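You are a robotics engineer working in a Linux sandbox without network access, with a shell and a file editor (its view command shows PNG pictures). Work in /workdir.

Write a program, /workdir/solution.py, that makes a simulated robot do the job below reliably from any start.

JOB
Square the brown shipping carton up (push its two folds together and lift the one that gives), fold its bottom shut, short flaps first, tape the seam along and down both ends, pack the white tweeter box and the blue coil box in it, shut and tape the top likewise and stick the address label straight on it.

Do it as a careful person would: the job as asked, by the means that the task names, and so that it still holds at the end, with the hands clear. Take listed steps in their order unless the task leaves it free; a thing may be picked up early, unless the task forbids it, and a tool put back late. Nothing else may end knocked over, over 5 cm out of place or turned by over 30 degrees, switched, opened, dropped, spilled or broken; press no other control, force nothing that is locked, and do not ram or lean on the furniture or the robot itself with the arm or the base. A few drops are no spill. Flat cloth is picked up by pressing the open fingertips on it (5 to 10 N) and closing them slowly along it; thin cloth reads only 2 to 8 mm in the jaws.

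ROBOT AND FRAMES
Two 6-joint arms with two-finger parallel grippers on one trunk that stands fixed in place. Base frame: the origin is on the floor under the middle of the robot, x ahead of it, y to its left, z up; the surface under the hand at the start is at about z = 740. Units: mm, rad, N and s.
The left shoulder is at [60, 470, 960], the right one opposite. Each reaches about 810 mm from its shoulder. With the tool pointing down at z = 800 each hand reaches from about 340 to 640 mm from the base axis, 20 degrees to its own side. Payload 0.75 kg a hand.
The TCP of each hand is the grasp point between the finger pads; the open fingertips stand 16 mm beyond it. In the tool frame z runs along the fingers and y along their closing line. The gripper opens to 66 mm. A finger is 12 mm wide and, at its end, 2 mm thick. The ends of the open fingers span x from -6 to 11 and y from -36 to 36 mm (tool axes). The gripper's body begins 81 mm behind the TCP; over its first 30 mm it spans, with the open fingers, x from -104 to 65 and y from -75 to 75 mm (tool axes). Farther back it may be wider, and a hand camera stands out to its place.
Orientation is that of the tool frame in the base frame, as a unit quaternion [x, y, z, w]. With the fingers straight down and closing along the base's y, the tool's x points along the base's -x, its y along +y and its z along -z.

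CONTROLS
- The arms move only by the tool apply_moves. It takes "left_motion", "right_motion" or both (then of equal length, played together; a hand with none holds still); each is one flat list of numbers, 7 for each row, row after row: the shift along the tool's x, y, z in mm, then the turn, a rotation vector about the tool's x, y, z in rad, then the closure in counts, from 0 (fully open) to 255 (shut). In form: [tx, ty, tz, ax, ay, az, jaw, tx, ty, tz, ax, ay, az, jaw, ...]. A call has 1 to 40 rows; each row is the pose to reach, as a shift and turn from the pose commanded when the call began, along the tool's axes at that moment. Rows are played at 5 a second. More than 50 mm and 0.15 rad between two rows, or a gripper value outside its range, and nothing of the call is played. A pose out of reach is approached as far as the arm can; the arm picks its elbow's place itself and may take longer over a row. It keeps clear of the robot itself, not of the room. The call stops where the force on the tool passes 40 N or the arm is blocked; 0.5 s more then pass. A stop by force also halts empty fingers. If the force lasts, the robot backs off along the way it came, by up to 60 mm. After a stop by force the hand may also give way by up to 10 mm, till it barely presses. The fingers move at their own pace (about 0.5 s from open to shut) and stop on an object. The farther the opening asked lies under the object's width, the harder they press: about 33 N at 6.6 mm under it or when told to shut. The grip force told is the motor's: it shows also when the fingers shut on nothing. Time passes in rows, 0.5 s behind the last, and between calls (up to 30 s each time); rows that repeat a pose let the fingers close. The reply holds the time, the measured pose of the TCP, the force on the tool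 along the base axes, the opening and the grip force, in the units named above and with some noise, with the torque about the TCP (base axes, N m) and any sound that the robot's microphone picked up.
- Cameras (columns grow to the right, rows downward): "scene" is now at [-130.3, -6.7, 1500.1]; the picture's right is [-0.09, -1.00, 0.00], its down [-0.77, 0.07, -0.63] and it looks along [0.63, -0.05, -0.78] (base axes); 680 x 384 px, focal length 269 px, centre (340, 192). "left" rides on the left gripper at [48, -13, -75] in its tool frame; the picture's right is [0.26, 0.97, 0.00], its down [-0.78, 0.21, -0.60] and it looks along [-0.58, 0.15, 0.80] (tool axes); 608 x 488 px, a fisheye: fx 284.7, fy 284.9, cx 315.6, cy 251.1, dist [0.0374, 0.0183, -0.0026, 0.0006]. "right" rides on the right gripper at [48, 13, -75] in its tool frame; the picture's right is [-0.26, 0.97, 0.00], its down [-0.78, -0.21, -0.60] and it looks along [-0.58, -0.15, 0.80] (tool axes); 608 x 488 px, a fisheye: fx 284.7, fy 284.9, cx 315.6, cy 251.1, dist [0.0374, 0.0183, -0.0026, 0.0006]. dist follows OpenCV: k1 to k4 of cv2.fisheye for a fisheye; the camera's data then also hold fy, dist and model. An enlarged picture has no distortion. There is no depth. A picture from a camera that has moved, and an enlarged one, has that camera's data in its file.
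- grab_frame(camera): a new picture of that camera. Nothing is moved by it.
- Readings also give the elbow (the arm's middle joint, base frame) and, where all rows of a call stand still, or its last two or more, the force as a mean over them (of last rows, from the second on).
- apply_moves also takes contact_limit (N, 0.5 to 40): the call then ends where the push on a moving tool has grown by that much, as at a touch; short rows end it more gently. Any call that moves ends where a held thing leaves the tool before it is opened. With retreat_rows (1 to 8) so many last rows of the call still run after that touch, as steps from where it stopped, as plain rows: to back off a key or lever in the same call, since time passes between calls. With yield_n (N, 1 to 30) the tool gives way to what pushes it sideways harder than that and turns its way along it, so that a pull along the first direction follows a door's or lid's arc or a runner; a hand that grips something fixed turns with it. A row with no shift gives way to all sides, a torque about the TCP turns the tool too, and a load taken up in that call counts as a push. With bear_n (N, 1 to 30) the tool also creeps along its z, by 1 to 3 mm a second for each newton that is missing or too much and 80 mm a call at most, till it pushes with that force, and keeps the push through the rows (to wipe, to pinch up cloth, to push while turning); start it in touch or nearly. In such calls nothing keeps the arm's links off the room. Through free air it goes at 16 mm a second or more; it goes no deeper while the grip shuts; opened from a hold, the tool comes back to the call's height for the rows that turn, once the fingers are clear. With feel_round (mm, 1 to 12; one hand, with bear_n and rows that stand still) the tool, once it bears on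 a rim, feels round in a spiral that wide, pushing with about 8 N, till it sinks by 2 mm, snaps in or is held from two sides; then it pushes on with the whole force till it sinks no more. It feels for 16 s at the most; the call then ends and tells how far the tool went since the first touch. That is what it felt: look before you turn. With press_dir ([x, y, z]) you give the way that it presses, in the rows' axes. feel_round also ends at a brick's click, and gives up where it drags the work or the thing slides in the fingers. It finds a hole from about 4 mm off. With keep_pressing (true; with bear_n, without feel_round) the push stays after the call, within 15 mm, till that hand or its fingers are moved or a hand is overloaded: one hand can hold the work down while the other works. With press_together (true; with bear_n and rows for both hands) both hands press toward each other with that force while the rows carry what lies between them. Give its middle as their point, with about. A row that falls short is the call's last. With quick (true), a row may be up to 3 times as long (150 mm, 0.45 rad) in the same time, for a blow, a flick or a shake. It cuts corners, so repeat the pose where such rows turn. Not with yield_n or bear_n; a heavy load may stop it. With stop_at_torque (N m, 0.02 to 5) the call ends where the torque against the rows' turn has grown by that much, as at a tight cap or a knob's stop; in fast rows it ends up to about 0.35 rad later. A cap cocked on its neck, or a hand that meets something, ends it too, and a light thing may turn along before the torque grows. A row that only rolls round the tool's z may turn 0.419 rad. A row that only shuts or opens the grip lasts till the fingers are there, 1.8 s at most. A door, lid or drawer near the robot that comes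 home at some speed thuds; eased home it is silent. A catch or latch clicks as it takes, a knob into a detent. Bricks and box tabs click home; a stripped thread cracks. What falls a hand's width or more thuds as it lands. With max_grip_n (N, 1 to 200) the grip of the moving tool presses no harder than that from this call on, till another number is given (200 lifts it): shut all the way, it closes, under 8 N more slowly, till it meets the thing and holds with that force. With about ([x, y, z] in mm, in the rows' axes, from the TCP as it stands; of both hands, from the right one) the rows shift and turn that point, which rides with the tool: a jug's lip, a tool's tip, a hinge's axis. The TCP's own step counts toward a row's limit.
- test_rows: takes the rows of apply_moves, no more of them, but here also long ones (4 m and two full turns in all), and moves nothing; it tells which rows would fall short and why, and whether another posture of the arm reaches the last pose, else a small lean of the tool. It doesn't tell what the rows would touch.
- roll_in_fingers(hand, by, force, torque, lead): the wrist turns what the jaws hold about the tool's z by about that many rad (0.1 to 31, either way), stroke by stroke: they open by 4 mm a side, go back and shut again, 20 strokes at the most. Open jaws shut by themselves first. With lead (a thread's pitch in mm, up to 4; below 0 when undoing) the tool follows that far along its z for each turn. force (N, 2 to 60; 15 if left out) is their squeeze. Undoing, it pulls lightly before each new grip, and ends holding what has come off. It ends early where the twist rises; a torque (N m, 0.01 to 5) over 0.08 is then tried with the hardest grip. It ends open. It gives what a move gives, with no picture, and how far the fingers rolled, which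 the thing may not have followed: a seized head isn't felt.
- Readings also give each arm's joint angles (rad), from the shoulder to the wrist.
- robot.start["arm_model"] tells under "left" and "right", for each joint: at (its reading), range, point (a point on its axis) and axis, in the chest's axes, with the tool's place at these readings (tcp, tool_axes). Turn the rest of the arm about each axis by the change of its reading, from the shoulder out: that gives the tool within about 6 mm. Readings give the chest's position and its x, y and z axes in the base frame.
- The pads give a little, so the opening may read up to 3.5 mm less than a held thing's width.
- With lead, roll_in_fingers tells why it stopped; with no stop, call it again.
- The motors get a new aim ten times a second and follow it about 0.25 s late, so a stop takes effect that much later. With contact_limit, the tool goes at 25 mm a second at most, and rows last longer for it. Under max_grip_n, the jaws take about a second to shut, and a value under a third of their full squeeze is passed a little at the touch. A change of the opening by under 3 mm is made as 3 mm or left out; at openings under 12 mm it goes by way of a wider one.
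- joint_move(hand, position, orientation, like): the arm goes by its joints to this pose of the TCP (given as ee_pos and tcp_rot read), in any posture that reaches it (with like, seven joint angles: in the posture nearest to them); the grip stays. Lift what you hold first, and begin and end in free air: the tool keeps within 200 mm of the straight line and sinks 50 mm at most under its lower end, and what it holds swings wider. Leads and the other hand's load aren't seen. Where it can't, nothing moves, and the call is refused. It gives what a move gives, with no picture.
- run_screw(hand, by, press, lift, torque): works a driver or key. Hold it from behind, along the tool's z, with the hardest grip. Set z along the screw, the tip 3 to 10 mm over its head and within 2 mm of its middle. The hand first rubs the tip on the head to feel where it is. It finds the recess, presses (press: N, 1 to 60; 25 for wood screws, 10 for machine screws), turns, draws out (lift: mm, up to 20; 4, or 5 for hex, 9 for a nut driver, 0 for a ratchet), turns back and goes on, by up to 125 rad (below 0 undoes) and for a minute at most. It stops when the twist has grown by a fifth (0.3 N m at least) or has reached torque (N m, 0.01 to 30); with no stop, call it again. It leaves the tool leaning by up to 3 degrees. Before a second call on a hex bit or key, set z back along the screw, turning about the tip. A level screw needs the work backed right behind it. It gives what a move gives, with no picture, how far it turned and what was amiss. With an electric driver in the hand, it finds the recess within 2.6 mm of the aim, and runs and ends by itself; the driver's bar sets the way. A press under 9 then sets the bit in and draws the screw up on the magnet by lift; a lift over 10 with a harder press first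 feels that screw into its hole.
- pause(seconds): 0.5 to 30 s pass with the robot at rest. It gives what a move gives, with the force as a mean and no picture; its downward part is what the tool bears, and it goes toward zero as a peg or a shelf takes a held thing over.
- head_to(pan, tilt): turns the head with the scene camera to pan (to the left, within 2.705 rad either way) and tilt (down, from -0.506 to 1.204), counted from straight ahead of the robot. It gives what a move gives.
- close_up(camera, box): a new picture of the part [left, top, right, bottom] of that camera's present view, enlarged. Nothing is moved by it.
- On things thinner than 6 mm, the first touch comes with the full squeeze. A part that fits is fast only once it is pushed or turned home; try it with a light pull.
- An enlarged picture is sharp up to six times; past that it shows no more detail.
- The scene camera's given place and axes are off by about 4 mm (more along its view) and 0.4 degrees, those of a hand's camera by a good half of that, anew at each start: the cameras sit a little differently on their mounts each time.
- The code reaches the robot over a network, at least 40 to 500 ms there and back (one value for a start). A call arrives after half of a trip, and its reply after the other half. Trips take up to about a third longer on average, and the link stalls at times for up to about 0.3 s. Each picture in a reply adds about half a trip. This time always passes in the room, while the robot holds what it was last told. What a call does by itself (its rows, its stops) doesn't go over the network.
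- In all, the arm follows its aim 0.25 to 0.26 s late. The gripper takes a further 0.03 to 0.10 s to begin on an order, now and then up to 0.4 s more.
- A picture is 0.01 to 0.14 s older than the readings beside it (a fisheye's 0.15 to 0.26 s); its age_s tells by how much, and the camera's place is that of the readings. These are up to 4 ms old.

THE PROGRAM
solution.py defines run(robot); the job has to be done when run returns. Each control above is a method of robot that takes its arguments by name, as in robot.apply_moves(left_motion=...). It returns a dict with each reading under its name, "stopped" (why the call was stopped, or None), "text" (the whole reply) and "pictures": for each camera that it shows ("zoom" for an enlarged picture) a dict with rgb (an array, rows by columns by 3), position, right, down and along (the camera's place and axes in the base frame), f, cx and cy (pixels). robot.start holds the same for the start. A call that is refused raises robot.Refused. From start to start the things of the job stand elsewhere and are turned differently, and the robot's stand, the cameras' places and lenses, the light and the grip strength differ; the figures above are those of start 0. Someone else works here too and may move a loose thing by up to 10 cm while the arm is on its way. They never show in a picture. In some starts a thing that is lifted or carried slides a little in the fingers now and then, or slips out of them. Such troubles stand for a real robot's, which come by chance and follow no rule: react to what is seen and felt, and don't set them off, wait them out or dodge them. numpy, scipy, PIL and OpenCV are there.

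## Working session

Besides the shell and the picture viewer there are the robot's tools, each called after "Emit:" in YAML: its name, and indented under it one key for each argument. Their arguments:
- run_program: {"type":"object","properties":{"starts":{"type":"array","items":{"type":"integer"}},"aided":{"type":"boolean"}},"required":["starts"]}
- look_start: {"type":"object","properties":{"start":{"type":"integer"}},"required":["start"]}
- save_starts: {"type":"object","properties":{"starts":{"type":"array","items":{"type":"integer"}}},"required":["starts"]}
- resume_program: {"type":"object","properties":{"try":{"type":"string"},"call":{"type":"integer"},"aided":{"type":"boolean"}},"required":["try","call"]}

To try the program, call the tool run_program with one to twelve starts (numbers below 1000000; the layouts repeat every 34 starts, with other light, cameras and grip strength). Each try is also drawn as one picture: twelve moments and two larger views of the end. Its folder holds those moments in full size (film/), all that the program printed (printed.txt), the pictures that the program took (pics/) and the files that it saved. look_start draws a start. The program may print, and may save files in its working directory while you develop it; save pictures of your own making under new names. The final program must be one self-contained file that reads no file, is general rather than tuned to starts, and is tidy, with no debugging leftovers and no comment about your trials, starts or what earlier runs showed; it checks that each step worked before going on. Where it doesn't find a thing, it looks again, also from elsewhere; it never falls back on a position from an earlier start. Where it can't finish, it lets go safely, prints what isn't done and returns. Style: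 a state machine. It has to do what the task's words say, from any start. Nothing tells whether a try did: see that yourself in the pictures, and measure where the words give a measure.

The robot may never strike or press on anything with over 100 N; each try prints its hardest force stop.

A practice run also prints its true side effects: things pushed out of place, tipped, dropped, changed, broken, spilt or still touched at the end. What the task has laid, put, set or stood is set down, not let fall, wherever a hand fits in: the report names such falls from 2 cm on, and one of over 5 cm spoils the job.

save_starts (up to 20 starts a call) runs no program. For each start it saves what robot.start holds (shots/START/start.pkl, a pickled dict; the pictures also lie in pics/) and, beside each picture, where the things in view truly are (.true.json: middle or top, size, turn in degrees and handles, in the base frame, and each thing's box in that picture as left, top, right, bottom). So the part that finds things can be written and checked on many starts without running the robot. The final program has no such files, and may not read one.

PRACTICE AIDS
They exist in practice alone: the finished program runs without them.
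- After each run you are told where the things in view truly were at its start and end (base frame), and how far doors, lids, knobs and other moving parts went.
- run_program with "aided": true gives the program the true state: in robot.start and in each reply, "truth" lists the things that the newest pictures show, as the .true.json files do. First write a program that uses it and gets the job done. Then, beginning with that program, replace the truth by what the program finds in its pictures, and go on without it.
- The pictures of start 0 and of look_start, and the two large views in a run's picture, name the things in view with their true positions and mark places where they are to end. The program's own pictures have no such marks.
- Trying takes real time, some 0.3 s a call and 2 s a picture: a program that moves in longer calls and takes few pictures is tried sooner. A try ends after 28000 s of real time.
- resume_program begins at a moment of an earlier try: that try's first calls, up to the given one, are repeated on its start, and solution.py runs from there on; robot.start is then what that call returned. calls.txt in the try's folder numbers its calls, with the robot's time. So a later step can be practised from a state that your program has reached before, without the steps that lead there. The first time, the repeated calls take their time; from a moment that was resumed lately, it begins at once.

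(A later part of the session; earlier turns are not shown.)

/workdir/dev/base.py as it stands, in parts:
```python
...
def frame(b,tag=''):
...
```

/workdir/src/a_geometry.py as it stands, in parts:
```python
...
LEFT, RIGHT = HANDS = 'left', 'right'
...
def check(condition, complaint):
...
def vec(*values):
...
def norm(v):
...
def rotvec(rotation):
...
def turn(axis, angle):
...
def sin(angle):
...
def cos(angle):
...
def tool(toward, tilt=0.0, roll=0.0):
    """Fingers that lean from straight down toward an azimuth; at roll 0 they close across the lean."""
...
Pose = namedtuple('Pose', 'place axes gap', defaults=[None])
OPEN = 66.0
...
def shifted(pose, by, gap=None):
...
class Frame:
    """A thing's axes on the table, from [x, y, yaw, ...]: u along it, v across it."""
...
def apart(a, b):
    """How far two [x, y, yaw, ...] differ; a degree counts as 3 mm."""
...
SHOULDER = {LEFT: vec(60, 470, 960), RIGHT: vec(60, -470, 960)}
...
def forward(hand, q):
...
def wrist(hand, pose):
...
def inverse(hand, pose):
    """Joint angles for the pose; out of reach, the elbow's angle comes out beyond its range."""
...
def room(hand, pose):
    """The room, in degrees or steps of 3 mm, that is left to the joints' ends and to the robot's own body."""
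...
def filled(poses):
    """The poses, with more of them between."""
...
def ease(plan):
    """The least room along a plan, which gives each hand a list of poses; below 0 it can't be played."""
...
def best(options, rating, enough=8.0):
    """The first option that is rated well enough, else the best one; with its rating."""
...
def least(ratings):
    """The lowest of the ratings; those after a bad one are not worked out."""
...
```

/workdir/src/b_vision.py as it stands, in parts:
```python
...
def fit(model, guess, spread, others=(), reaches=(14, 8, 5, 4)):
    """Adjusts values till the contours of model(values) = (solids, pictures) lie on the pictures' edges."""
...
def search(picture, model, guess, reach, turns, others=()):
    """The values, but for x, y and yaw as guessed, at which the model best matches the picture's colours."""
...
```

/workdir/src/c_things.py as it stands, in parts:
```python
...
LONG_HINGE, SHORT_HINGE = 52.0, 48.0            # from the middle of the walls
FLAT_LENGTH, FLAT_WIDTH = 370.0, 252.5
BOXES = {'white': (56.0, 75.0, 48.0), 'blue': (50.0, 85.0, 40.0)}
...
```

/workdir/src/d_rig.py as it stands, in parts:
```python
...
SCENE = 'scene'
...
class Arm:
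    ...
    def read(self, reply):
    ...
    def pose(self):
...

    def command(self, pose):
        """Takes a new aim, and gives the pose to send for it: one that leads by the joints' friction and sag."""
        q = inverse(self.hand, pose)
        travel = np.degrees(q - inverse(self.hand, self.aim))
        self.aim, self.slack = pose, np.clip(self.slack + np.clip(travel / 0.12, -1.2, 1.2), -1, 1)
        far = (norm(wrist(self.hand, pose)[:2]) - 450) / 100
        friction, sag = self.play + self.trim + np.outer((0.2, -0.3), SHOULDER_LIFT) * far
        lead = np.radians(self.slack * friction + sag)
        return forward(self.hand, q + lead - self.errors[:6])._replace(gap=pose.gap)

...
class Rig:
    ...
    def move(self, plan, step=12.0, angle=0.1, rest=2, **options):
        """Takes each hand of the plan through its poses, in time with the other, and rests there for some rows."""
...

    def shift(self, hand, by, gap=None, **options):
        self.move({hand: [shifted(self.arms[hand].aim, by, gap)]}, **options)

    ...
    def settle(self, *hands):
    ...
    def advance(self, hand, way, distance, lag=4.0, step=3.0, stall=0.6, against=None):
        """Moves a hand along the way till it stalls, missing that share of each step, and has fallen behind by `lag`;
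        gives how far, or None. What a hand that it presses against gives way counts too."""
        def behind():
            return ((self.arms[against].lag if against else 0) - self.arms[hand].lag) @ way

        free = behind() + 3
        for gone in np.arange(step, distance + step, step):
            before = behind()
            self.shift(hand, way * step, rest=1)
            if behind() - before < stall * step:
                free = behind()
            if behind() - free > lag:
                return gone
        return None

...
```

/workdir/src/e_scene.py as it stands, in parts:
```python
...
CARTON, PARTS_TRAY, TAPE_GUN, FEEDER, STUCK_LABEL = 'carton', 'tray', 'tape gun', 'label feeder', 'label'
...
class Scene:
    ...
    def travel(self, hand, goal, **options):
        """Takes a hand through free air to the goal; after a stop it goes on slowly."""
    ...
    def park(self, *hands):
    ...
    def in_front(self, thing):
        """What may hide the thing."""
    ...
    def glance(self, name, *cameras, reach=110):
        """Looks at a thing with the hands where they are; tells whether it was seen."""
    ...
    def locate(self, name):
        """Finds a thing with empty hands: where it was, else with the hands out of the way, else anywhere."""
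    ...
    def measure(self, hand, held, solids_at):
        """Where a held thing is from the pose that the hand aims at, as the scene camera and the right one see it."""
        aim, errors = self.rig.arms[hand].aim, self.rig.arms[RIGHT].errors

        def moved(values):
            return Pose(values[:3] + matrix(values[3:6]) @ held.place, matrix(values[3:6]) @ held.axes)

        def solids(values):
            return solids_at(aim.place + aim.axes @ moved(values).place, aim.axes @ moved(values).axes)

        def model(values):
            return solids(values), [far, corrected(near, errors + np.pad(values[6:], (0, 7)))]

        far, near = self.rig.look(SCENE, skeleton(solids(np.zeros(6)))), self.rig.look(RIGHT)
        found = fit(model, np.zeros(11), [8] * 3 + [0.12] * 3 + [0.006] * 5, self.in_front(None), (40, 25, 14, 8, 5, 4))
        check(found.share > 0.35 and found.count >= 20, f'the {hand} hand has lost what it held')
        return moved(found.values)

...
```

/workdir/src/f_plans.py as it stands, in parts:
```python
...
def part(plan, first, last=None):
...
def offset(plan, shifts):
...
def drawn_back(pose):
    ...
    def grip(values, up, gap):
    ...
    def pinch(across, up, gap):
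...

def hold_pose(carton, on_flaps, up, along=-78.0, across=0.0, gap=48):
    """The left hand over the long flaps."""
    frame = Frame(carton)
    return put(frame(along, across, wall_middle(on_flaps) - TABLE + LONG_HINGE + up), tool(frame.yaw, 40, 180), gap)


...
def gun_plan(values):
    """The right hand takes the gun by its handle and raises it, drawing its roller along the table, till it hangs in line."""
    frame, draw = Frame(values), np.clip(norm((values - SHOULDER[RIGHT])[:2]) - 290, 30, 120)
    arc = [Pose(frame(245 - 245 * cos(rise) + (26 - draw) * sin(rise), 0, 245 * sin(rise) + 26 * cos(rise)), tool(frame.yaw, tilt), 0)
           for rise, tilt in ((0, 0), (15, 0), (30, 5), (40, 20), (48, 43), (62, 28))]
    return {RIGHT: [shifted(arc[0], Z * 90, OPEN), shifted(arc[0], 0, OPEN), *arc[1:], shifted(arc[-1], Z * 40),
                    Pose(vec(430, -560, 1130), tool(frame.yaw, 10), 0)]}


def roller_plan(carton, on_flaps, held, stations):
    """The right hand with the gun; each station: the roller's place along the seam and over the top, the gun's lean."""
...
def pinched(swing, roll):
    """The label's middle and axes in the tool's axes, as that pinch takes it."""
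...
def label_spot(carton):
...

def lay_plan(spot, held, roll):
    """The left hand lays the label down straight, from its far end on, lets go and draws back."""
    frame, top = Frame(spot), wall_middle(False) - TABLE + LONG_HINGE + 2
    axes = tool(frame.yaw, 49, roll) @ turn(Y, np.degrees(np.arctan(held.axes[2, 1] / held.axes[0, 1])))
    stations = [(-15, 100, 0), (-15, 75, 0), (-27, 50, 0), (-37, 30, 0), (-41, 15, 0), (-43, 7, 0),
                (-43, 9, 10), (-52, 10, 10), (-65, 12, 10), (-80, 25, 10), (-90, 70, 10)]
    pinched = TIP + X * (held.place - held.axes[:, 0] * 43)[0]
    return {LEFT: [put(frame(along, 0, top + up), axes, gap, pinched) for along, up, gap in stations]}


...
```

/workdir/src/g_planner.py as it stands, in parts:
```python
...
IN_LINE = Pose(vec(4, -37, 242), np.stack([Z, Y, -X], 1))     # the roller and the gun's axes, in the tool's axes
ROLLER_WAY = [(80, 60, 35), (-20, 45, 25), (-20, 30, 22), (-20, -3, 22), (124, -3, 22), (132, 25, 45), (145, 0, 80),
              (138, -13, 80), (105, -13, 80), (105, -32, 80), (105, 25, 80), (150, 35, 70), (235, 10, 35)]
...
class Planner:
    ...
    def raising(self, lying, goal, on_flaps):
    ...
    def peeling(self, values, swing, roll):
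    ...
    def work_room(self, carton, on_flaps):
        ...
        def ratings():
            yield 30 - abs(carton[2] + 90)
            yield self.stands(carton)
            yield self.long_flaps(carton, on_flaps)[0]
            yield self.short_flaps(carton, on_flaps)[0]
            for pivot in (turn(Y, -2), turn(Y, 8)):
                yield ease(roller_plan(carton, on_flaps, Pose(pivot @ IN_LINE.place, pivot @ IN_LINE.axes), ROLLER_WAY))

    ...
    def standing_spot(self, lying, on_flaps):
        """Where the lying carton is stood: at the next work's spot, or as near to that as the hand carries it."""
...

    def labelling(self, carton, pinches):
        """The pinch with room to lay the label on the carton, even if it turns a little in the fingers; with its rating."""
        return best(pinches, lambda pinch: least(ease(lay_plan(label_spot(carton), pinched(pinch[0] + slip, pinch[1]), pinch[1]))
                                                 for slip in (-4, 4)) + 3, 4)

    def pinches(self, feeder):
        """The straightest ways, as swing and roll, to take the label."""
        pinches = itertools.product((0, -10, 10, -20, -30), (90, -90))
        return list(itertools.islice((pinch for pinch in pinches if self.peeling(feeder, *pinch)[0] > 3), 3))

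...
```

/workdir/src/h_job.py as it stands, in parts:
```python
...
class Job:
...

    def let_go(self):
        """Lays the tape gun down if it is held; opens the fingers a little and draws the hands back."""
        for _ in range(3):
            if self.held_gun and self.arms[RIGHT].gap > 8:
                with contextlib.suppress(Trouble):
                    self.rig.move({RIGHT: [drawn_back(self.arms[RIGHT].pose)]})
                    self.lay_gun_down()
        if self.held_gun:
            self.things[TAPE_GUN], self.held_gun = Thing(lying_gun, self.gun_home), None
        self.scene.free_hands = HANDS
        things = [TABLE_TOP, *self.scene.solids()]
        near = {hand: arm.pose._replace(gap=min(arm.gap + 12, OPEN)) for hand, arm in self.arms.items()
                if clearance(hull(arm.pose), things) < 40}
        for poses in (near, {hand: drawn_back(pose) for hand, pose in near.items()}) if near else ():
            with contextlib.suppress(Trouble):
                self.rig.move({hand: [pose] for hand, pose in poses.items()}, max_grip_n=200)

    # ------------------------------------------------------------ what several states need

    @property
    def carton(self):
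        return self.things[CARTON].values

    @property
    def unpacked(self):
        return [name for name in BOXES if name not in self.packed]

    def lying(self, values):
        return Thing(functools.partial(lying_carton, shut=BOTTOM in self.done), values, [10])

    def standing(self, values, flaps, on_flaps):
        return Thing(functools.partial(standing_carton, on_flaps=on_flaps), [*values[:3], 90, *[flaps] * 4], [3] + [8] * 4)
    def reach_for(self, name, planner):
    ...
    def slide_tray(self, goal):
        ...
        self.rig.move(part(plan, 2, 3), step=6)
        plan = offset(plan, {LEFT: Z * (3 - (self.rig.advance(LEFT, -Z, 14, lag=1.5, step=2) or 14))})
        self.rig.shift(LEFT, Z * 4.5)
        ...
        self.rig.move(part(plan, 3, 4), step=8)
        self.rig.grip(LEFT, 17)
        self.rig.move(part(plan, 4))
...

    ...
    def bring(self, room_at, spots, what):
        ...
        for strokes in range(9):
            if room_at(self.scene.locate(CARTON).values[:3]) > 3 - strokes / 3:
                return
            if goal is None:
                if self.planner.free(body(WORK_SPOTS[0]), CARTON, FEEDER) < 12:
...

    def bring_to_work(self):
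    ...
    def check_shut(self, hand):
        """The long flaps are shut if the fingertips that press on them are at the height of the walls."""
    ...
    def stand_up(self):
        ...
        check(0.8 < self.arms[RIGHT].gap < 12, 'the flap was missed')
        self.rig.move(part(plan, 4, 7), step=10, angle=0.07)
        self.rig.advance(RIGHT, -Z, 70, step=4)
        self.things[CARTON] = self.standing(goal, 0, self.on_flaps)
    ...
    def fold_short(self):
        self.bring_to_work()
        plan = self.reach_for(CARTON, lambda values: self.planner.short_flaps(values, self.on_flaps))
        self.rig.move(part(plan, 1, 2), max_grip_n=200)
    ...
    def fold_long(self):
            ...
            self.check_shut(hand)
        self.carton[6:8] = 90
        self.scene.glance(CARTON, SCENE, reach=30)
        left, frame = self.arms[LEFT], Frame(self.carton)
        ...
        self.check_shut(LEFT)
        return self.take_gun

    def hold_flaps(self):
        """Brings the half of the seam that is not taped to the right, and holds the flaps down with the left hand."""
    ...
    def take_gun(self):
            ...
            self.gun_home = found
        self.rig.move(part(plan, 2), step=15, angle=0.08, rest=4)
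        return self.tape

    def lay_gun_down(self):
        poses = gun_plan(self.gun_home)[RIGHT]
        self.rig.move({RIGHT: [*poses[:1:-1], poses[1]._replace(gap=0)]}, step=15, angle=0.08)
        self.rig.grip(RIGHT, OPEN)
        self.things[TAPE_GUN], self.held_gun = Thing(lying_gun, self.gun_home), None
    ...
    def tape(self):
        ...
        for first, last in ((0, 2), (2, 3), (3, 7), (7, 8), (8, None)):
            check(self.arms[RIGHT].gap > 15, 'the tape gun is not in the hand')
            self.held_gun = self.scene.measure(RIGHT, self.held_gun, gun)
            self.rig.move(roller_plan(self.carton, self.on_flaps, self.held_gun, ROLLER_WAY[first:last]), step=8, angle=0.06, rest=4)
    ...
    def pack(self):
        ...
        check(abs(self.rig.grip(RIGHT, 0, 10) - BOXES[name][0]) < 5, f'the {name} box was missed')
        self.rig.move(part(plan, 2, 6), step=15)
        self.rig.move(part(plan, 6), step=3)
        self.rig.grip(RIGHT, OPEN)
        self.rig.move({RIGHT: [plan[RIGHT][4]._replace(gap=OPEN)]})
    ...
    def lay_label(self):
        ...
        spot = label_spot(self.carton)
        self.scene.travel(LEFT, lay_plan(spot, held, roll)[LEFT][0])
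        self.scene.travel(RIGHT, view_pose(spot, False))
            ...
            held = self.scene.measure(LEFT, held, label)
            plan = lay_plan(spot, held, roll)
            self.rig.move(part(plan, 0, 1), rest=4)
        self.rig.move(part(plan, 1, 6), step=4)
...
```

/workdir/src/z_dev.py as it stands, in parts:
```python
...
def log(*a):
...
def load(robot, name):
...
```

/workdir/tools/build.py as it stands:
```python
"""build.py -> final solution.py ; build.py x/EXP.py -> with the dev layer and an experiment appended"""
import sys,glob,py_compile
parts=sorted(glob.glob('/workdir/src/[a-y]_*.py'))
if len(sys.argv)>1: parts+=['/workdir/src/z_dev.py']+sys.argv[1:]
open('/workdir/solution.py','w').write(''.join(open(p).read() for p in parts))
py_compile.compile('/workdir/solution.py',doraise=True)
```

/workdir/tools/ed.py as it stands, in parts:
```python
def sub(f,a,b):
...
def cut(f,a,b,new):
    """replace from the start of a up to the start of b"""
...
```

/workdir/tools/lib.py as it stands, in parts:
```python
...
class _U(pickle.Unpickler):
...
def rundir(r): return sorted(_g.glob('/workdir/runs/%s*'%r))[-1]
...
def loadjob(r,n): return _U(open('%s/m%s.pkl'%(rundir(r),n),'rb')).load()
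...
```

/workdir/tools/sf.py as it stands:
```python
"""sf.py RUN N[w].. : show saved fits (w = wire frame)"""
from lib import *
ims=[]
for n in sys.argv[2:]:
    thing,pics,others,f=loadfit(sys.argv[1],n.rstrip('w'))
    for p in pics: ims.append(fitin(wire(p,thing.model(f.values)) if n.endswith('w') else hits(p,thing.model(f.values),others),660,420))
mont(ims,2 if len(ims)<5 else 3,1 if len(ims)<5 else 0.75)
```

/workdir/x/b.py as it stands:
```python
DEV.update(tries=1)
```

```bash
cd /workdir && python3 tools/sf.py 106_start19 305 308; cp scratch/m.png scratch/m1.png; cd tools; python3 - <<'E'
from lib import *
job=loadjob('106_start31',411)
c=job.carton; print(c)
goal=job.planner.standing_spot(c,False); print(goal)
r,plan=job.planner.raising(vec(403,-193,-90,95),goal,False); print(r)
for p in filled(plan[RIGHT][3:7]): print(p.place, np.degrees(inverse(RIGHT,p)), '%.0f'%room(RIGHT,p))
print({k:t.values for k,t in job.things.items()}, job.scene.front)
E
```

```text
[ 403.2 -181.5  -89.9   91.6]
[ 345. -290.  -90.]
12.158144489459005
[ 298.7 -186.5  925.3] [ 73.2   3.  129.5 -66.2  53.3  28.4] 25
[ 317.3 -202.   944.2] [ 64.9  -2.3 126.4 -52.1  49.3   8. ] 37
[ 335.8 -217.5  963.2] [ 56.3  -4.8 121.  -35.7  50.2 -13.6] 41
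[ 357.4 -235.6  965.2] [ 46.7  -2.9 115.  -20.1  53.8 -33.4] 45
[ 379.  -253.8  967.2] [ 38.    1.4 107.3  -8.6  61.8 -48.5] 53
[ 400.6 -271.9  969.2] [ 30.7   7.6  98.   -1.2  72.5 -58.9] 51
[ 422.2 -290.   971.1] [ 24.8  15.3  87.2   3.4  84.8 -65.7] 39
[ 421.4 -290.   936.2] [ 25.4  15.2  94.    2.2  75.3 -65.2] 49
{'blue': array([384.9,  16. , -93. ]), 'white': array([393.6, 109. , -98.5]), 'tray': array([ 390.1,   62.5, -277.5]), 'carton': array([ 403.2, -181.5,  -89.9,   91.6]), 'label feeder': array([531. , -19.5,  -8.1]), 'tape gun': array([ 382. , -749.6,   15.8])} 270.0
```

View /workdir/scratch/m1.png

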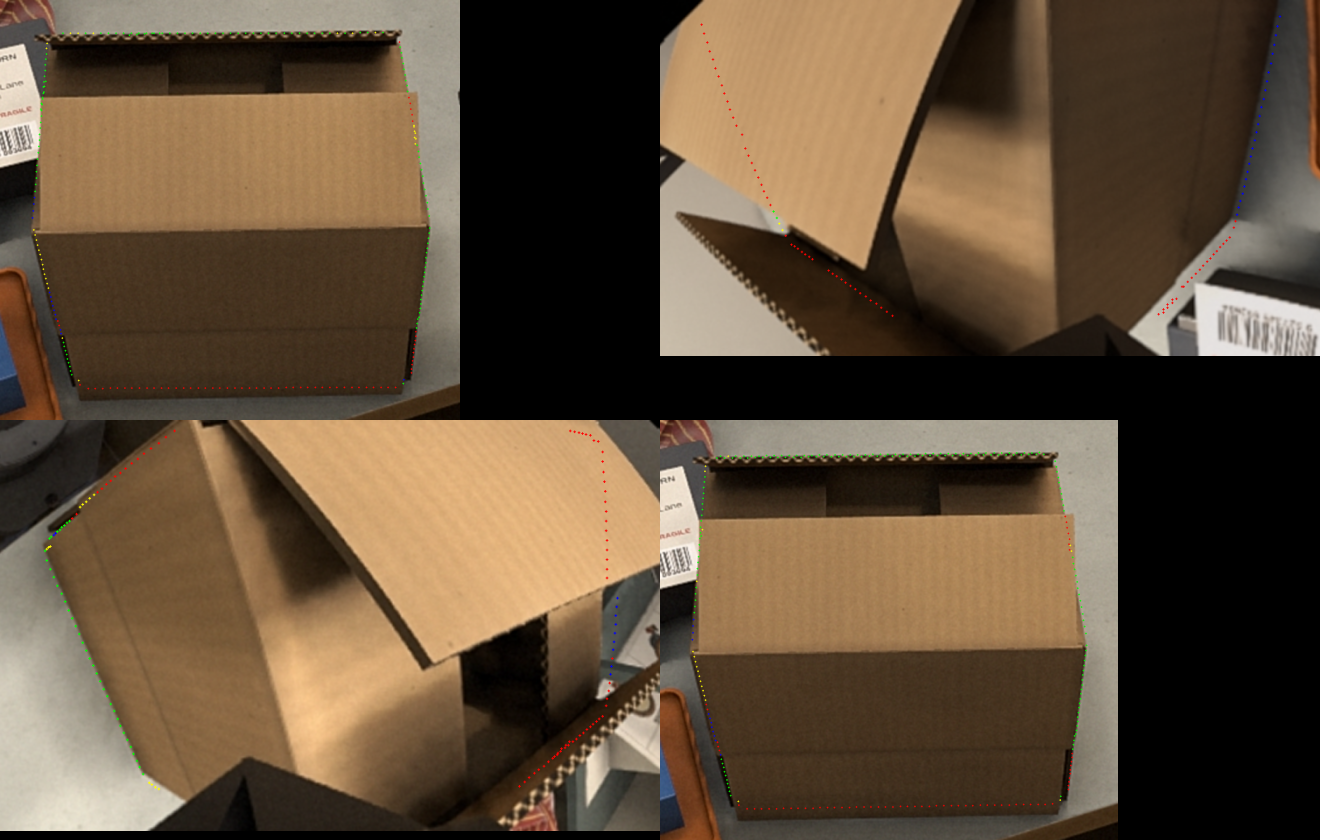

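```bash
cd /workdir && awk '/STATE take_label/{c++} c>=1' runs/106_start14/log.txt | sed -n '1,48p' | cut -c1-150; echo; awk '/STATE lay_over/{c++} /STATE stand_up2/{c=0} c>=1' runs/106_start24/log.txt | grep "see\|!" | cut -c1-60 | awk 'NR%3==1'
```

```text
STATE take_label2 723 t=0
  m 724 l 240,229,1023 lag 0,-1,-1 g48 F7,-10,1
  m 725 r 299,-741,1042 lag -1,-1,-2 g66 F-7,10,-6
  see 726 label  508,-5,-10 1.00/46 
  see 727 carton 350,-184,-93,90 0.93/94 lt=90 lw=90 C 423,-198,792 y-94 t90 I 347,-193,748
  see 728 label  508,-5,-10 1.00/46 
  m 729 l 446,5,908 lag 1,0,3 g30 F-6,12,3
  see 731 label  507,-6,-10 1.00/46 
  m 732 l 443,5,830 lag 2,-1,3 g30 F0,-1,5
  m 733 l 442,5,828 lag 1,-0,1 g30 F2,-4,4
  m 734 l 441,6,825 lag -0,0,-2 g30 F-1,3,4
  m 735 l 440,6,826 lag -1,-0,-1 g30 F2,-1,3
  m 736 l 464,1,816 lag -0,-0,1 g30 F-9,15,5
  m 737 l 463,-2,817 lag -2,-3,2 g6 F-10,11,9
  m 738 l 435,7,951 lag 0,0,-4 g0 F1,1,-8
STATE lay_label2 738 t=1667
  m 739 l 327,-168,946 lag -1,-0,-0 g0 F-12,18,0
  m 740 r 317,-397,921 lag 1,0,2 g66 F11,1,1
  see 742 carton 350,-187,-93,89 0.77/177 bb=90 bt=90 bw=90 fb=90 ft=90 lb=90 lt=90 lw=90 rt=90 rw=90 C 423,-200,792 y-94 t90 I 346,-194,748
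  label 744 0.75/55 in 22,-8,56 at 350,-194,914 lean 44 side 13 az 10.6 T [345.0, -201.0, 912.0] -170.0 51
  ! 744 the left hand cannot follow its path
  m 744 l 329,-168,946 lag 0,-0,-0 g0 F0
STATE lay_label2 744 t=0
  m 745 l 331,-170,947 lag 3,1,0 g0 F-13,21,-2
  m 746 r 315,-399,920 lag -0,2,1 g66 F11,3,1
  see 748 carton 350,-187,-93,89 0.77/174 bb=90 bt=90 bw=90 fb=90 ft=90 lb=90 lt=90 lw=90 rt=90 rw=90 C 423,-200,792 y-94 t90 I 346,-194,748
  m 749 l 329,-170,945 lag 1,1,-2 g0 F-8,16,-0
  m 750 l 328,-171,945 lag -0,0,-1 g0 F8,-16,-3
  label 752 0.75/57 in 22,-10,56 at 349,-196,912 lean 44 side 12 az 10.1 T [344.0, -204.0, 910.0] -171.0 51
  ! 752 the left hand cannot follow its path
  m 752 l 328,-171,945 lag -0,0,-1 g0 F0
STATE lay_label2 752 t=0
  m 753 l 329,-170,946 lag 1,0,-0 g0 F9,-14,-2
  m 754 r 314,-399,920 lag -2,2,1 g66 F3,2,-2
  see 756 carton 350,-187,-93,89 0.78/171 bb=90 bt=90 bw=90 fb=90 ft=90 lb=90 lt=90 lw=90 rt=90 rw=90 C 423,-200,792 y-94 t90 I 346,-194,748
  label 758 0.73/55 in 23,-10,55 at 350,-195,913 lean 44 side 12 az 10.7 T [345.0, -203.0, 911.0] -170.0 51
  ! 758 the left hand cannot follow its path
  m 758 l 329,-170,946 lag 1,0,-0 g0 F0
STATE tidy_up2 758 t=0
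  m 759 r 299,-741,1042 lag -1,-1,-2 g66 F-6,7,-3
  see 760 tray 334,71,14 0.97/71 
  m 762 l 318,134,829 lag 0,-1,-1 g17 F9,-10,-6
  see 764 tray 334,71,14 0.98/92 
  m 765 l 318,133,768 lag 1,-2,3 g17 F3,-2,7
  m 766 l 317,134,765 lag 0,-1,0 g17 F1,-1,5
  m 767 l 318,134,753 lag 1,-1,1 g17 F2,-1,5
  adv 769 4 l 318,135,750 lag 1,-0,2 F-1,3,12
  m 770 l 317,136,750 lag -0,1,-2 g17 F5,-4,-4

  see 432 carton 359,-188,-100,88,90,90,85,94 0.86/137 bb=90
  see 453 carton 371,-182,-93,87,90,88,90,96 0.94/164 bb=90 
  see 472 carton 372,-184,-93,87,90,89,90,96 0.94/167 bb=90 
  see 493 carton 376,-183,-93,87,90,89,90,96 0.94/166 bb=90 
  see 517 carton 375,-180,-93,87,90,88,90,96 0.93/162 bb=90 
  see 537 carton 376,-182,-94,87,90,88,90,96 0.92/163 bb=90 
  see 557 carton 376,-185,-94,87,90,88,90,96 0.91/161 bb=90 
  see 576 carton 374,-184,-92,87,90,88,90,96 0.92/163 bb=90 
  see 597 carton 440,-163,-89,93 0.83/129 bb=90 bw=93 fb=90 
```

```bash
cd /workdir && for r in runs/101_* runs/102_* runs/106_*; do if grep -q "^  label" $r/log.txt; then echo "$(basename $r): $(awk '/STATE take_label/{c++} /STATE lay_label/{c=0} c&&/^  m .* l /{a=b;b=$0} END{print a}' $r/log.txt | cut -c1-60) | $(grep '^  label' $r/log.txt | head -1| cut -c9-120)"; fi; done; cd tools; python3 - <<'E'
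from lib import *
import re
for r in '101_start22 102_start13 102_start19 102_start28 102_start8 106_start1 106_start14 106_start2 106_start24 106_start25 106_start5'.split():
    n=re.search(r'STATE lay_label2 (\d+)',open(rundir(r)+'/log.txt').read()).group(1)
    try: job=loadjob(r,n)
    except Exception as e: print(r,e); continue
    print(r,job.pinch,job.carton,job.things[FEEDER].values,[int(ease(lay_plan(label_spot(job.carton),pinched(job.pinch[0]+s,job.pinch[1]),job.pinch[1]))) for s in (-15,-10,-5,0,5,10,15)])
E
```

```text
101_start22:   m 668 l 473,38,830 lag 6,-1,15 g0 F-6,11,12 | 675 0.69/52 in 2,-7,55 at 327,-199,915 lean 40 side 1 az -3.2 T [323.0, -202.0, 912.0] 176.0 52
102_start13:   m 805 l 456,-12,832 lag 8,-3,16 g0 F-3,5,13 | 813 0.56/44 in 13,-5,56 at 335,-203,916 lean 41 side 4 az -1.0 T [333.0, -204.0, 914.0] 179.0 51
102_start19:   m 863 l 508,-33,822 lag -2,-6,7 g4 F-12,13,8 | 873 0.85/53 in 6,-8,62 at 333,-200,910 lean 40 side 1 az -2.5 T [328.0, -200.0, 905.0] 178.0 52
102_start28:   m 901 l 458,61,821 lag -0,-2,6 g3 F-11,12,12 | 909 0.78/47 in 6,-5,56 at 332,-202,917 lean 41 side 1 az -3.7 T [332.0, -206.0, 914.0] 176.0 52
102_start8:   m 724 l 476,34,829 lag 5,-3,14 g1 F-9,13,12 | 731 0.74/52 in 2,-6,57 at 328,-199,915 lean 40 side 1 az -2.9 T [324.0, -201.0, 911.0] 177.0 52
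106_start1:   m 791 l 448,64,822 lag 4,-3,7 g2 F-13,12,15 | 801 0.76/50 in 4,-7,54 at 330,-190,916 lean 40 side 0 az -2.9 T [328.0, -188.0, 913.0] 177.0 52
106_start14:   m 737 l 463,-2,817 lag -2,-3,2 g6 F-10,11,9 | 744 0.75/55 in 22,-8,56 at 350,-194,914 lean 44 side 13 az 10.6 T [345.0, -201.0, 912.0] -170.0 51
106_start2:   m 876 l 561,-20,819 lag -4,-5,4 g3 F-12,9,6 | 885 0.84/66 in 5,-5,65 at 355,-203,910 lean 41 side 1 az -3.0 T [350.0, -203.0, 906.0] 177.0 52
106_start24:   m 950 l 519,-10,822 lag -1,-5,7 g4 F-8,7,8 | 958 0.70/47 in 8,-7,59 at 354,-191,912 lean 41 side -2 az 6.5 T [357.0, -195.0, 909.0] -174.0 51
106_start25:   m 844 l 458,-31,832 lag 4,-6,16 g1 F-2,2,12 | 853 0.81/60 in -20,6,53 at 317,-170,914 lean 41 side -1 az 1.6 T [318.0, -171.0, 910.0] -179.0 52
106_start5:   m 746 l 558,100,832 lag 6,-7,17 g0 F-4,2,9 | 756 0.85/66 in 4,-7,59 at 356,-195,913 lean 40 side 1 az -2.3 T [354.0, -192.0, 910.0] 178.0 52
101_start22 (0, 90) [ 348.2 -190.1  -93.9   91.9] [509.2  36.9  -2.8] [-22, 0, 4, 3, 4, 5, 2]
102_start13 (0, 90) [ 345.4 -191.4  -95.7   91.6] [490.2  -3.3   7. ] [-30, -3, 3, 3, 3, 3, 4]
102_start19 (0, 90) [ 349.8 -187.5  -93.2   90.3] [553.5 -27.3  -0.6] [-13, 2, 3, 3, 4, 5, 2]
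102_start28 (0, 90) [ 349.  -191.5  -94.3   92.1] [498.5  76.3  17.6] [-28, -2, 4, 4, 4, 5, 3]
102_start8 (0, 90) [ 348.7 -188.2  -94.3   91.3] [514.1  38.4   1.8] [-19, 0, 3, 3, 3, 4, 3]Traceback (most recent call last):
  File "<stdin>", line 4, in <module>
AttributeError: 'NoneType' object has no attribute 'group'
```

```bash
cd /workdir/tools && cat ed.py && python3 - <<'E'
from ed import *
# --- tray: keep the fingers down while sliding
cut(J,"        plan = offset(plan, {LEFT: Z * (3 - (self.rig.advance(LEFT, -Z, 14","        self.rig.grip(LEFT, 17)",
"""        depth = self.rig.advance(LEFT, -Z, 18, lag=3, step=2)
        check(depth, 'the fingertips do not find the table')
        self.rig.shift(LEFT, Z * 6)
        check(2 < self.rig.grip(LEFT, 0, 15) < 9, "the tray's rim was missed")
        self.rig.move(offset(part(plan, 2, 4), {LEFT: -Z * depth}), step=8, rest=1)
""")
E
sed -n '/def slide_tray/,/def squeeze/p' ../src/h_job.py
```

```text
def sub(f,a,b):
    f='/workdir/src/'+f;s=open(f).read();assert s.count(a)==1,(f,a,s.count(a));open(f,'w').write(s.replace(a,b))
def cut(f,a,b,new):
    """replace from the start of a up to the start of b"""
    f='/workdir/src/'+f;s=open(f).read();assert s.count(a)==1,(f,a,s.count(a));i=s.index(a);j=s.index(b,i+1) if b else len(s);open(f,'w').write(s[:i]+new+s[j:])
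A,B,C,D,E,P,G,J='a_geometry.py b_vision.py c_things.py d_rig.py e_scene.py f_plans.py g_planner.py h_job.py'.split()
    def slide_tray(self, goal):
        """The left hand slides the tray, with what is in it, to the goal."""
        start = self.things[PARTS_TRAY].values
        if norm((goal - start)[:2]) < 12:
            return
        plan = self.reach_for(PARTS_TRAY, lambda values: self.planner.sliding(values, vec(*goal[:2], values[2])))
        self.rig.move(part(plan, 1, 2))
        self.rig.settle(LEFT)
        self.rig.move(part(plan, 2, 3), step=6)
        depth = self.rig.advance(LEFT, -Z, 18, lag=3, step=2)
        check(depth, 'the fingertips do not find the table')
        self.rig.shift(LEFT, Z * 6)
        check(2 < self.rig.grip(LEFT, 0, 15) < 9, "the tray's rim was missed")
        self.rig.move(offset(part(plan, 2, 4), {LEFT: -Z * depth}), step=8, rest=1)
        self.rig.grip(LEFT, 17)
        self.rig.move(part(plan, 4))
        self.things[PARTS_TRAY].values = vec(*goal[:2], start[2])
        for name in self.unpacked:
            self.things[name].values = self.things[name].values + at(goal - start, 0)
        self.scene.park(LEFT)
        check(norm((self.locate_tray() - goal)[:2]) < 15, 'the tray did not come along')

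    def squeeze(self, plan):
```

```bash
cd /workdir/tools && python3 - <<'E'
from ed import *
sub(J,"""        self.rig.move(offset(part(plan, 2, 4), {LEFT: -Z * depth}), step=8, rest=1)
""","""        self.rig.shift(LEFT, -Z * 5)
        self.rig.move(offset(part(plan, 3, 4), {LEFT: Z * (1 - depth)}), step=8)
""")
# --- presses suited to the arm's stiffness
sub(D,"""        free = behind() + 3
""","""        if way[2] < -0.9:       # near its shoulder an arm is much stiffer upward
            give = (norm((self.arms[hand].tip - SHOULDER[hand])[:2]) / 450) ** 2 / 2.5
            step, lag = min(step, 10 * give), min(lag, 17 * give)
        free = behind() + step
""")
sub(D,"""    def shift(self, hand, by, gap=None, **options):""","""    def carry(self, hand, poses, **options):
        \"\"\"Takes a hand that holds something through the poses; after a stop it goes on from where it is.\"\"\"
        arm, path = self.arms[hand], filled([self.arms[hand].aim, *poses])[1:]
        for _ in range(2):
            with contextlib.suppress(Stopped):
                return self.move({hand: poses}, **options)
            check(arm.holds, f'the {hand} hand has lost what it held')
            poses = path[np.argmin([norm(pose.place - arm.aim.place) for pose in path]):]
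        self.move({hand: poses}, **options)

    def shift(self, hand, by, gap=None, **options):""")
sub(D,"""    def command(self, pose):""","""    @property
    def holds(self):
        return self.aim.gap == 0 and self.gap > 1.5

    def command(self, pose):""")
# --- the gun
cut(P,"    frame, draw = Frame(values), np.clip(","    return {RIGHT: [shifted(arc[0], Z * 90, OPEN)","""    frame, draw = Frame(values), np.clip(norm((values - SHOULDER[RIGHT])[:2]) - 280, 30, 170)
    arc = [Pose(frame(245 - 245 * cos(rise) + 26 * sin(rise) - draw * min(rise / 40, 1), 0, 245 * sin(rise) + 26 * cos(rise)),
                tool(frame.yaw, tilt), 0) for rise, tilt in ((0, 0), (15, 0), (30, 5), (40, 20), (48, 41), (62, 28), (76, 13))]
""")
cut(E,"        found = fit(model, np.zeros(11)","        check(found.share > 0.35","""        fits = (fit(model, np.eye(11)[4] * pivot, [8] * 3 + [0.12] * 3 + [0.006] * 5, self.in_front(None), (40, 25, 14, 8, 5, 4))
                for pivot in (0, 0.2, -0.2, 0.4))
        found = best(fits, lambda found: found.share, 0.5)[1]
""")
cut(J,"    def let_go(self):","        if self.held_gun:\n","""    def let_go(self):
        \"\"\"Sets down what the right hand holds; opens the fingers a little and draws the hands back.\"\"\"
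        right = self.arms[RIGHT]
        for _ in range(3):
            with contextlib.suppress(Trouble):
                if right.holds and self.held_gun:
                    self.rig.move({RIGHT: [drawn_back(right.pose)]})
                    self.lay_gun_down()
                elif right.holds:
                    self.rig.advance(RIGHT, -Z, 240, step=5)
                    self.rig.grip(RIGHT, min(right.gap + 25, OPEN))
                    self.rig.shift(RIGHT, Z * 60)
""")
sub(J,"""        self.rig.move(part(plan, 4, 7), step=10, angle=0.07)
""","""        self.things[CARTON].values[:3] = goal
        self.rig.carry(RIGHT, plan[RIGHT][4:7], step=10, angle=0.07)
""")
sub(J,"        self.rig.move(part(plan, 2), step=15, angle=0.08, rest=4)\n","        self.rig.carry(RIGHT, plan[RIGHT][2:], step=15, angle=0.08, rest=4)\n")
sub(J,"        self.rig.move({RIGHT: [*poses[:1:-1], poses[1]._replace(gap=0)]}, step=15, angle=0.08)\n","        self.rig.carry(RIGHT, [*poses[:1:-1], poses[1]._replace(gap=0)], step=15, angle=0.08)\n")
sub(J,"""        self.rig.move(part(plan, 2, 6), step=15)
        self.rig.move(part(plan, 6), step=3)
""","""        self.rig.carry(RIGHT, plan[RIGHT][2:6], step=15)
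        check(abs(self.arms[RIGHT].gap - BOXES[name][0]) < 5, f'the {name} box has slipped')
        self.rig.move(part(plan, 6), step=3)
""")
sub(J,"            check(self.arms[RIGHT].gap > 15, 'the tape gun is not in the hand')\n","            check(self.arms[RIGHT].holds, 'the tape gun is not in the hand')\n")
# --- long flaps: let them spring back, then hold them from above
cut(J,"        self.carton[6:8] = 90\n        self.scene.glance(CARTON, SCENE, reach=30)","    def hold_flaps","""        self.rig.move({hand: [shifted(arm.aim, Z * 85)] for hand, arm in self.arms.items()})
        return self.hold_flaps

""")
cut(J,"        self.bring_to_work()\n        self.scene.park(RIGHT)","        return self.take_gun\n\n    def take_gun","""        self.carton[6:8] = 90 if self.halves else SPRUNG
        self.scene.park(RIGHT)
        self.bring_to_work()
        self.scene.park(RIGHT)
        plan = self.reach_for(CARTON, lambda values: (0, {LEFT: [hold_pose(values, self.on_flaps, up) for up in (75, 15)]}))
        self.rig.settle(LEFT)
        self.rig.move(part(plan, 1), step=8)
        self.rig.advance(LEFT, -Z, 51, lag=9)
        self.check_shut(LEFT)
        self.carton[6:8] = 90
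""")
sub(P,"along=-78.0, across=0.0, gap=48):","along=-78.0, across=0.0, gap=60):")
sub(C,"FLAT_LENGTH, FLAT_WIDTH =","SPRUNG = 53.0                                   # the angle that a folded long flap springs back to\nFLAT_LENGTH, FLAT_WIDTH =")
# --- do not go on carrying once the goal is reached
sub(J,"""            if room_at(self.scene.locate(CARTON).values[:3]) > 3 - strokes / 3:
                return
""","""            here = self.scene.locate(CARTON).values[:3]
            if room_at(here) > (0 if strokes and apart(here, goal) < 15 else 3 - strokes / 3):
                return
""")
E
sed -n 120,134p ../src/a_geometry.py; grep -n "def fit" -A32 ../src/b_vision.py
```

```text
    def __init__(self, values):
        self.middle, self.yaw = at(values, TABLE), values[2]
        self.u, self.v = heading(self.yaw), heading(self.yaw + 90)

    def __call__(self, along, across=0.0, up=0.0):
        return self.middle + self.u * along + self.v * across + Z * up


def apart(a, b):
    """How far two [x, y, yaw, ...] differ; a degree counts as 3 mm."""
    return norm((a[:3] - b[:3]) * vec(1, 1, 3))


def steps(a, b, length, angle):
    """How many steps of at most this length and angle (rad) lead from pose a to pose b."""
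187:def fit(model, guess, spread, others=(), reaches=(14, 8, 5, 4)):
188-    """Adjusts values till the contours of model(values) = (solids, pictures) lie on the pictures' edges."""
189-    guess, spread = np.array(guess, float), np.array(spread, float)
190-    values = guess.copy()
191-    for reach in reaches:
192-        solids, pictures = model(values)
193-        found, visible = [], 0
194-        for i, picture in enumerate(pictures):
195-            line = outline(picture, solids, others)
196-            if len(line.owners):
197-                offset, good, hidden = edges_near(picture, line, reach)
198-                visible += (good | ~hidden).sum()
199-                targets = line.pixels + line.normals * offset[:, None]
200-                found.append((i, line.owners[good], line.points[good], line.normals[good], targets[good]))
201-
202-        def misses(trial):
203-            solids, pictures = model(trial)
204-            return np.concatenate([((project(pictures[i], carried(solids, owners, points)) - targets) * normals).sum(1)
205-                                   for i, owners, points, normals, targets in found] + [[]])
206-
207-        miss = misses(values)
208-        if len(miss) < 8:
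209-            return Fit(values, 0.0, 0)
210-        slopes = np.stack([(misses(values + step * 0.01) - miss) / 0.01 for step in np.diag(spread)], 1)
211-        change = np.zeros(len(values))
212-        for scale in (reach / 2, reach / 3, max(1, reach / 5), max(0.8, reach / 8)):
213-            weight = 0.25 / (1 + ((miss + slopes @ change) / scale) ** 2) ** 2
214-            change = -np.linalg.solve(slopes.T @ (slopes * weight[:, None]) + np.eye(len(values)),
215-                                      slopes.T @ (weight * miss) + (values - guess) / spread)
216-        values = values + change * spread
217-    count = int((np.abs(miss + slopes @ change) < 3).sum())
218-    return Fit(values, count / visible, count)
219-
```

```bash
cd /workdir/tools && python3 - <<'E'
from ed import *
sub(P,"def lay_plan(spot, held, roll):","def lay_plan(spot, held, roll, tilt):")
sub(P,"tool(frame.yaw, 49, roll) @ turn(Y, np.degrees","tool(frame.yaw, tilt, roll) @ turn(Y, np.degrees")
E
python3 - <<'E'
from lib import *
for c in ([350,-187,-93],[345,-160,-90],[345,-160,-80],[330,-160,-85],[375,-185,-94],[360,-150,-85]):
  for pinch in ((0,90),(-10,90),(-20,90),(0,-90)):
    print(c,pinch,[' '.join('%3d'%ease(lay_plan(label_spot(vec(*c)),pinched(pinch[0]+s,pinch[1]),pinch[1],t)) for s in (-14,-7,0,7,14)) for t in (43,49,55)])
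E
```

```text
[350, -187, -93] (0, 90) ['-41  -6   7  14   9', ' -7   4   3   4   3', ' -5 -503 -503 -496 -486']
[350, -187, -93] (-10, 90) ['-91 -55 -20   2  11', '-64 -27   2   3   4', '-40  -4 -506 -504 -503']
[350, -187, -93] (-20, 90) ['-147 -107 -70 -36  -3', '-122 -81 -42  -4   4', '-100 -57 -12  -6 -503']
[350, -187, -93] (0, -90) ['-41  -6   7  14   9', ' -7   8  17  13   3', '  5  16  21  11   2']
[345, -160, -90] (0, 90) ['  6  12  16  12   4', '  0   0  -1  -1  -1', '-505 -501 -493 -485 -458']
[345, -160, -90] (-10, 90) ['-29   1  12  14  16', ' -1   0   0  -1  -1', '-506 -505 -502 -500 -490']
[345, -160, -90] (-20, 90) ['-81 -44  -6   8  13', '-56 -12   1   0  -1', '-35  -5 -504 -505 -501']
[345, -160, -90] (0, -90) ['  6  16  21  12   4', ' 16  24  18   8  -1', ' 21  25  17   8   0']
[345, -160, -80] (0, 90) [' 17  20  12   6   4', '  2   4   6  -2  -3', '-504 -498 -491 -462  -5']
[345, -160, -80] (-10, 90) ['  5  14  20  15   8', '  2   2   3   5   1', '-503 -507 -499 -495 -481']
[345, -160, -80] (-20, 90) ['-29   0  10  17  19', ' -1   3   2   2   4', ' -5 -503 -504 -504 -497']
[345, -160, -80] (0, -90) [' 17  20  12   6   4', ' 24  16   6  -2  -3', ' 24  15   5  -3 -425']
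[330, -160, -85] (0, 90) [' 14  17  15   7   2', '  0   0   1   1  -7', '-501 -499 -488 -469 -228']
[330, -160, -85] (-10, 90) ['  3  13  15  18  10', '  1   0   0   0   2', '-504 -505 -500 -491 -480']
[330, -160, -85] (-20, 90) ['-37  -3   9  14  18', ' -7   1   0   0   0', ' -5 -504 -505 -501 -499']
[330, -160, -85] (0, -90) [' 17  23  15   7   2', ' 24  20  10   1  -7', ' 23  19  10   1 -159']
[375, -185, -94] (0, 90) ['-68 -35  -3   8  12', '-40  -3   4   4   6', ' -9  -6 -502 -503 -492']
[375, -185, -94] (-10, 90) ['-122 -84 -49 -11   4', '-95 -56 -14   4   4', '-72 -31  -5 -503 -503']
[375, -185, -94] (-20, 90) ['-182 -140 -100 -63 -30', '-157 -113 -72 -35   0', '-136 -90 -48  -5 -506']
[375, -185, -94] (0, -90) ['-68 -35  -3   8  12', '-40  -3   9  17   7', ' -9   8  18  15   5']
[360, -150, -85] (0, 90) [' 12  15  18   9   3', '  0   0   0   1  -5', '-505 -500 -490 -478 -405']
[360, -150, -85] (-10, 90) [' -5   8  14  18  13', '  1   0   0   0   0', '-504 -507 -501 -498 -485']
[360, -150, -85] (-20, 90) ['-57 -20   3  13  16', '-32   1   1   0   0', ' -6 -506 -505 -502 -500']
[360, -150, -85] (0, -90) [' 12  20  18   9   3', ' 21  23  14   4  -5', ' 24  22  13   4  -5']
```

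```bash
cd /workdir/tools && python3 - <<'E'
from ed import *
cut(G,"    def labelling(self, carton, pinches):","    def pinches","""    def laying(self, spot, held, roll):
        return best((lay_plan(spot, held, roll, tilt) for tilt in (49, 54, 43)), ease, 2)

    def labelling(self, carton, pinches):
        \"\"\"The pinch with room to lay the label on the carton, even if it turns in the fingers; with its rating.\"\"\"
        def ratings(swing, roll):
            for slip in (-4, 4, -13, 13):
                rating = self.laying(label_spot(carton), pinched(swing + slip, roll), roll)[0] + 3
                yield rating if abs(slip) < 5 else max(rating, 0.5)

        return best(pinches, lambda pinch: least(ratings(*pinch)), 4)

""")
sub(G,"if self.peeling(feeder, *pinch)[0] > 3), 3))","if self.peeling(feeder, *pinch)[0] > 3), 4))")
sub(J,"self.scene.travel(LEFT, lay_plan(spot, held, roll)[LEFT][0])","self.scene.travel(LEFT, self.planner.laying(spot, held, roll)[1][LEFT][0])")
sub(J,"            plan = lay_plan(spot, held, roll)\n","            plan = self.planner.laying(spot, held, roll)[1]\n")
E
python3 - <<'E'
from lib import *
for of in (True,False):
  for c in ([336,-150,-92],[336,-180,-92],[348,-150,-92],[348,-180,-92],[360,-150,-92],[360,-180,-92],[372,-160,-92],[384,-160,-92],[348,-180,-100],[348,-180,-85],[348,-210,-92]):
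    print(of,c,' '.join('%4d'%ease(roller_plan(vec(*c),of,Pose(turn(Y,p)@IN_LINE.place,turn(Y,p)@IN_LINE.axes),ROLLER_WAY)) for p in (-8,-4,0,4,8,12,16)))
E
```

```text
True [336, -150, -92]    4    6    9   11   13   16   13
True [336, -180, -92]    1    3    5    8   10   13   13
True [348, -150, -92]    4    7    9   12   14   17   17
True [348, -180, -92]    1    4    6    9   11   14   16
True [360, -150, -92]    5    7   10   13   15   18   20
True [360, -180, -92]    1    4    7    9   12   14   17
True [372, -160, -92]    4    7    9   12   15   17   20
True [384, -160, -92]    4    7   10   13   16   18   21
True [348, -180, -100]    3    5    7    9   11    7    3
True [348, -180, -85]   -1    1    3    6    9   12   15
True [348, -210, -92]   -1    0    3    5    8   10   13
False [336, -150, -92]   13   15   17   20   22   17   13
False [336, -180, -92]   10   12   14   17   19   17   13
False [348, -150, -92]   13   15   18   20   22   21   17
False [348, -180, -92]   10   12   15   17   19   21   17
False [360, -150, -92]   13   16   18   20   23   25   21
False [360, -180, -92]   10   12   15   17   20   22   21
False [372, -160, -92]   12   15   17   20   22   24   25
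False [384, -160, -92]   12   15   17   20   22   24   27
False [348, -180, -100]   13   15   17   16   11    7    3
False [348, -180, -85]    6    9   11   14   16   19   21
False [348, -210, -92]    7    9   11   14   16   18   17
```

```bash
cd /workdir/tools && python3 - <<'E'
from lib import *
from lib import _U
for r,n,m in (('106_start25',254,245),('106_start14',230,221),('106_start5',251,242)):
    solids,pics,others,f=_U(open('%s/held%s.pkl'%(rundir(r),n),'rb')).load()
    job=loadjob(r,m); P=forward(RIGHT,pics[1]['joints']+job.arms[RIGHT].errors[:6])
    s=solids[3]; held=Pose(P.axes.T@(s[0]-P.place),P.axes.T@s[1])
    print(held.place,np.degrees(rotvec(held.axes@IN_LINE.axes.T)),job.carton[:3])
    for p in roller_plan(job.carton,True,held,ROLLER_WAY)[RIGHT][3:]: print('  ',np.degrees(inverse(RIGHT,p)).round(),'%.0f r%.0f'%(room(RIGHT,p),norm(wrist(RIGHT,p)[:2])))
E
```

```text
[ 62.1 -30.6 234.2] [-0.3 19.2 -0.1] [ 340.6 -183.7  -95.7]
   [ 45. -17.  95.  -2.  74.  54.] 29 r262
   [ 13. -33. 107.  13.  80.  24.] 1 r177
   [-37. -31. 117.  48.  97. -18.] 7 r195
   [-62.   8. 130.  55. 106. -59.] 18 r300
   [-61.   9. 132.  55. 103. -62.] 21 r295
   [-57.   5. 138.  58. 100. -62.] 24 r268
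   [-57.   9. 138.  58.  98. -66.] 19 r268
   [-57.  -1. 135.  60. 105. -54.] 19 r268
   [-60.  -8. 125.  56. 109. -45.] 15 r284
   [-46. -26. 107.  40. 102. -27.] 15 r219
[ 53.6 -29.6 239.6] [-0.7 16.6  0.4] [ 363.7 -175.7 -104.7]
   [ 45. -12.  89.  -4.  77.  63.] 38 r289
   [ 22. -32. 105.   7.  81.  40.] 2 r180
   [-35. -39. 120.  47.  94.  -8.] -7 r154
   [-70.   0. 140.  53. 105. -62.] 19 r252
   [-69.   2. 142.  53. 102. -65.] 22 r246
   [-64.  -2. 147.  58.  99. -64.] 15 r220
   [-64.   2. 148.  57.  96. -68.] 15 r220
   [-64. -10. 145.  59. 104. -55.] 15 r220
   [-67. -18. 133.  56. 110. -44.] 14 r236
   [-48. -34. 112.  39. 103. -19.] -1 r173
[ 46.1 -34.  239.7] [ 0.7 14.1 -0.3] [ 369.5 -156.6  -99.4]
   [42. -8. 85.  2. 77. 55.] 45 r309
   [ 18. -25. 101.  13.  82.  31.] 14 r216
   [-27. -30. 115.  47.  92.  -9.] 9 r202
   [-57.   6. 133.  58. 104. -58.] 20 r286
   [-56.   8. 135.  58. 101. -61.] 23 r281
   [-51.   4. 140.  62.  98. -61.] 26 r258
   [-51.   8. 141.  62.  96. -65.] 20 r258
   [-51.  -2. 138.  64. 102. -52.] 22 r258
   [-54. -11. 127.  59. 106. -41.] 18 r272
   [-38. -26. 107.  39. 100. -17.] 14 r218
```

```bash
cd /workdir/tools && python3 - <<'E'
from ed import *
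sub(G,"(turn(Y, -2), turn(Y, 8))","(turn(Y, -2), turn(Y, 13))")
E
cd /workdir && cat tools/mockall.sh && python3 tools/build.py x/b.py && time tools/mockall.sh 2>&1 | cut -c1-200
```

```text
#!/bin/bash
# mockall.sh START... : only the failures
cd /workdir; for i in ${@:-$(seq 0 33)}; do echo $i; done | xargs -P 2 -I{} sh -c 'python3 tools/mock.py {} 2>&1 | tail -4 | tr "\n" " " | sed "s/.*| \([^|]*| [^|]*\)$/\1/; s/Not done.*mock/mock/" | cut -c1-200; echo' | grep . | sed 's/.*job is done.*mock \([0-9]*\) calls \([0-9]*\).*/ok\1(\2)/' | tr '\n' ' ' | sed 's/ \([a-z_2]* [0-9]* |\)/\n\1/g'; echo
Still running in the background as job /tmp/bash_jobs.1000/2aec6b380e33 (pid 15196).
```

Emit:
look_start:
  start: 4

```text
clock: 0.0
left_ee_pos: [288.3, -24.1, 979.6]
left_tcp_rot: [0.001, 1.0, 0.006, -0.004]
left_ft_force: [0.4, -1.2, 0.3]
left_moment: [0.06, 0.04, 0.01]
left_finger_gap: 66.0
left_grasp_force: 0.0
left_joint angles: [1.136, 0.761, 0.0, 0.665, 0.002, 1.73, 1.134]
left_elbow: [164.9, 243.1, 1136.1]
right_ee_pos: [348.3, -412.3, 1000.8]
right_tcp_rot: [-0.001, 1.0, -0.001, -0.004]
right_ft_force: [0.1, 0.6, 0.2]
right_moment: [0.03, 0.08, -0.02]
right_finger_gap: 66.0
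right_grasp_force: 0.1
right_joint angles: [0.197, -0.187, 0.0, 1.977, 0.0, 1.36, 0.194]
right_elbow: [62.9, -469.0, 1266.1]
chest position: [0.0, -0.1, 959.8]
chest axes: [[1.0, 0.0, 0.0], [0.0, 1.0, 0.0], [0.0, 0.0, 1.0]]
head pan, tilt: [-0.281, 0.824]
pictures: runs/107_start4/pics/000_scene.png, runs/107_start4/pics/000_right.png, runs/107_start4/pics/000_left.png
```

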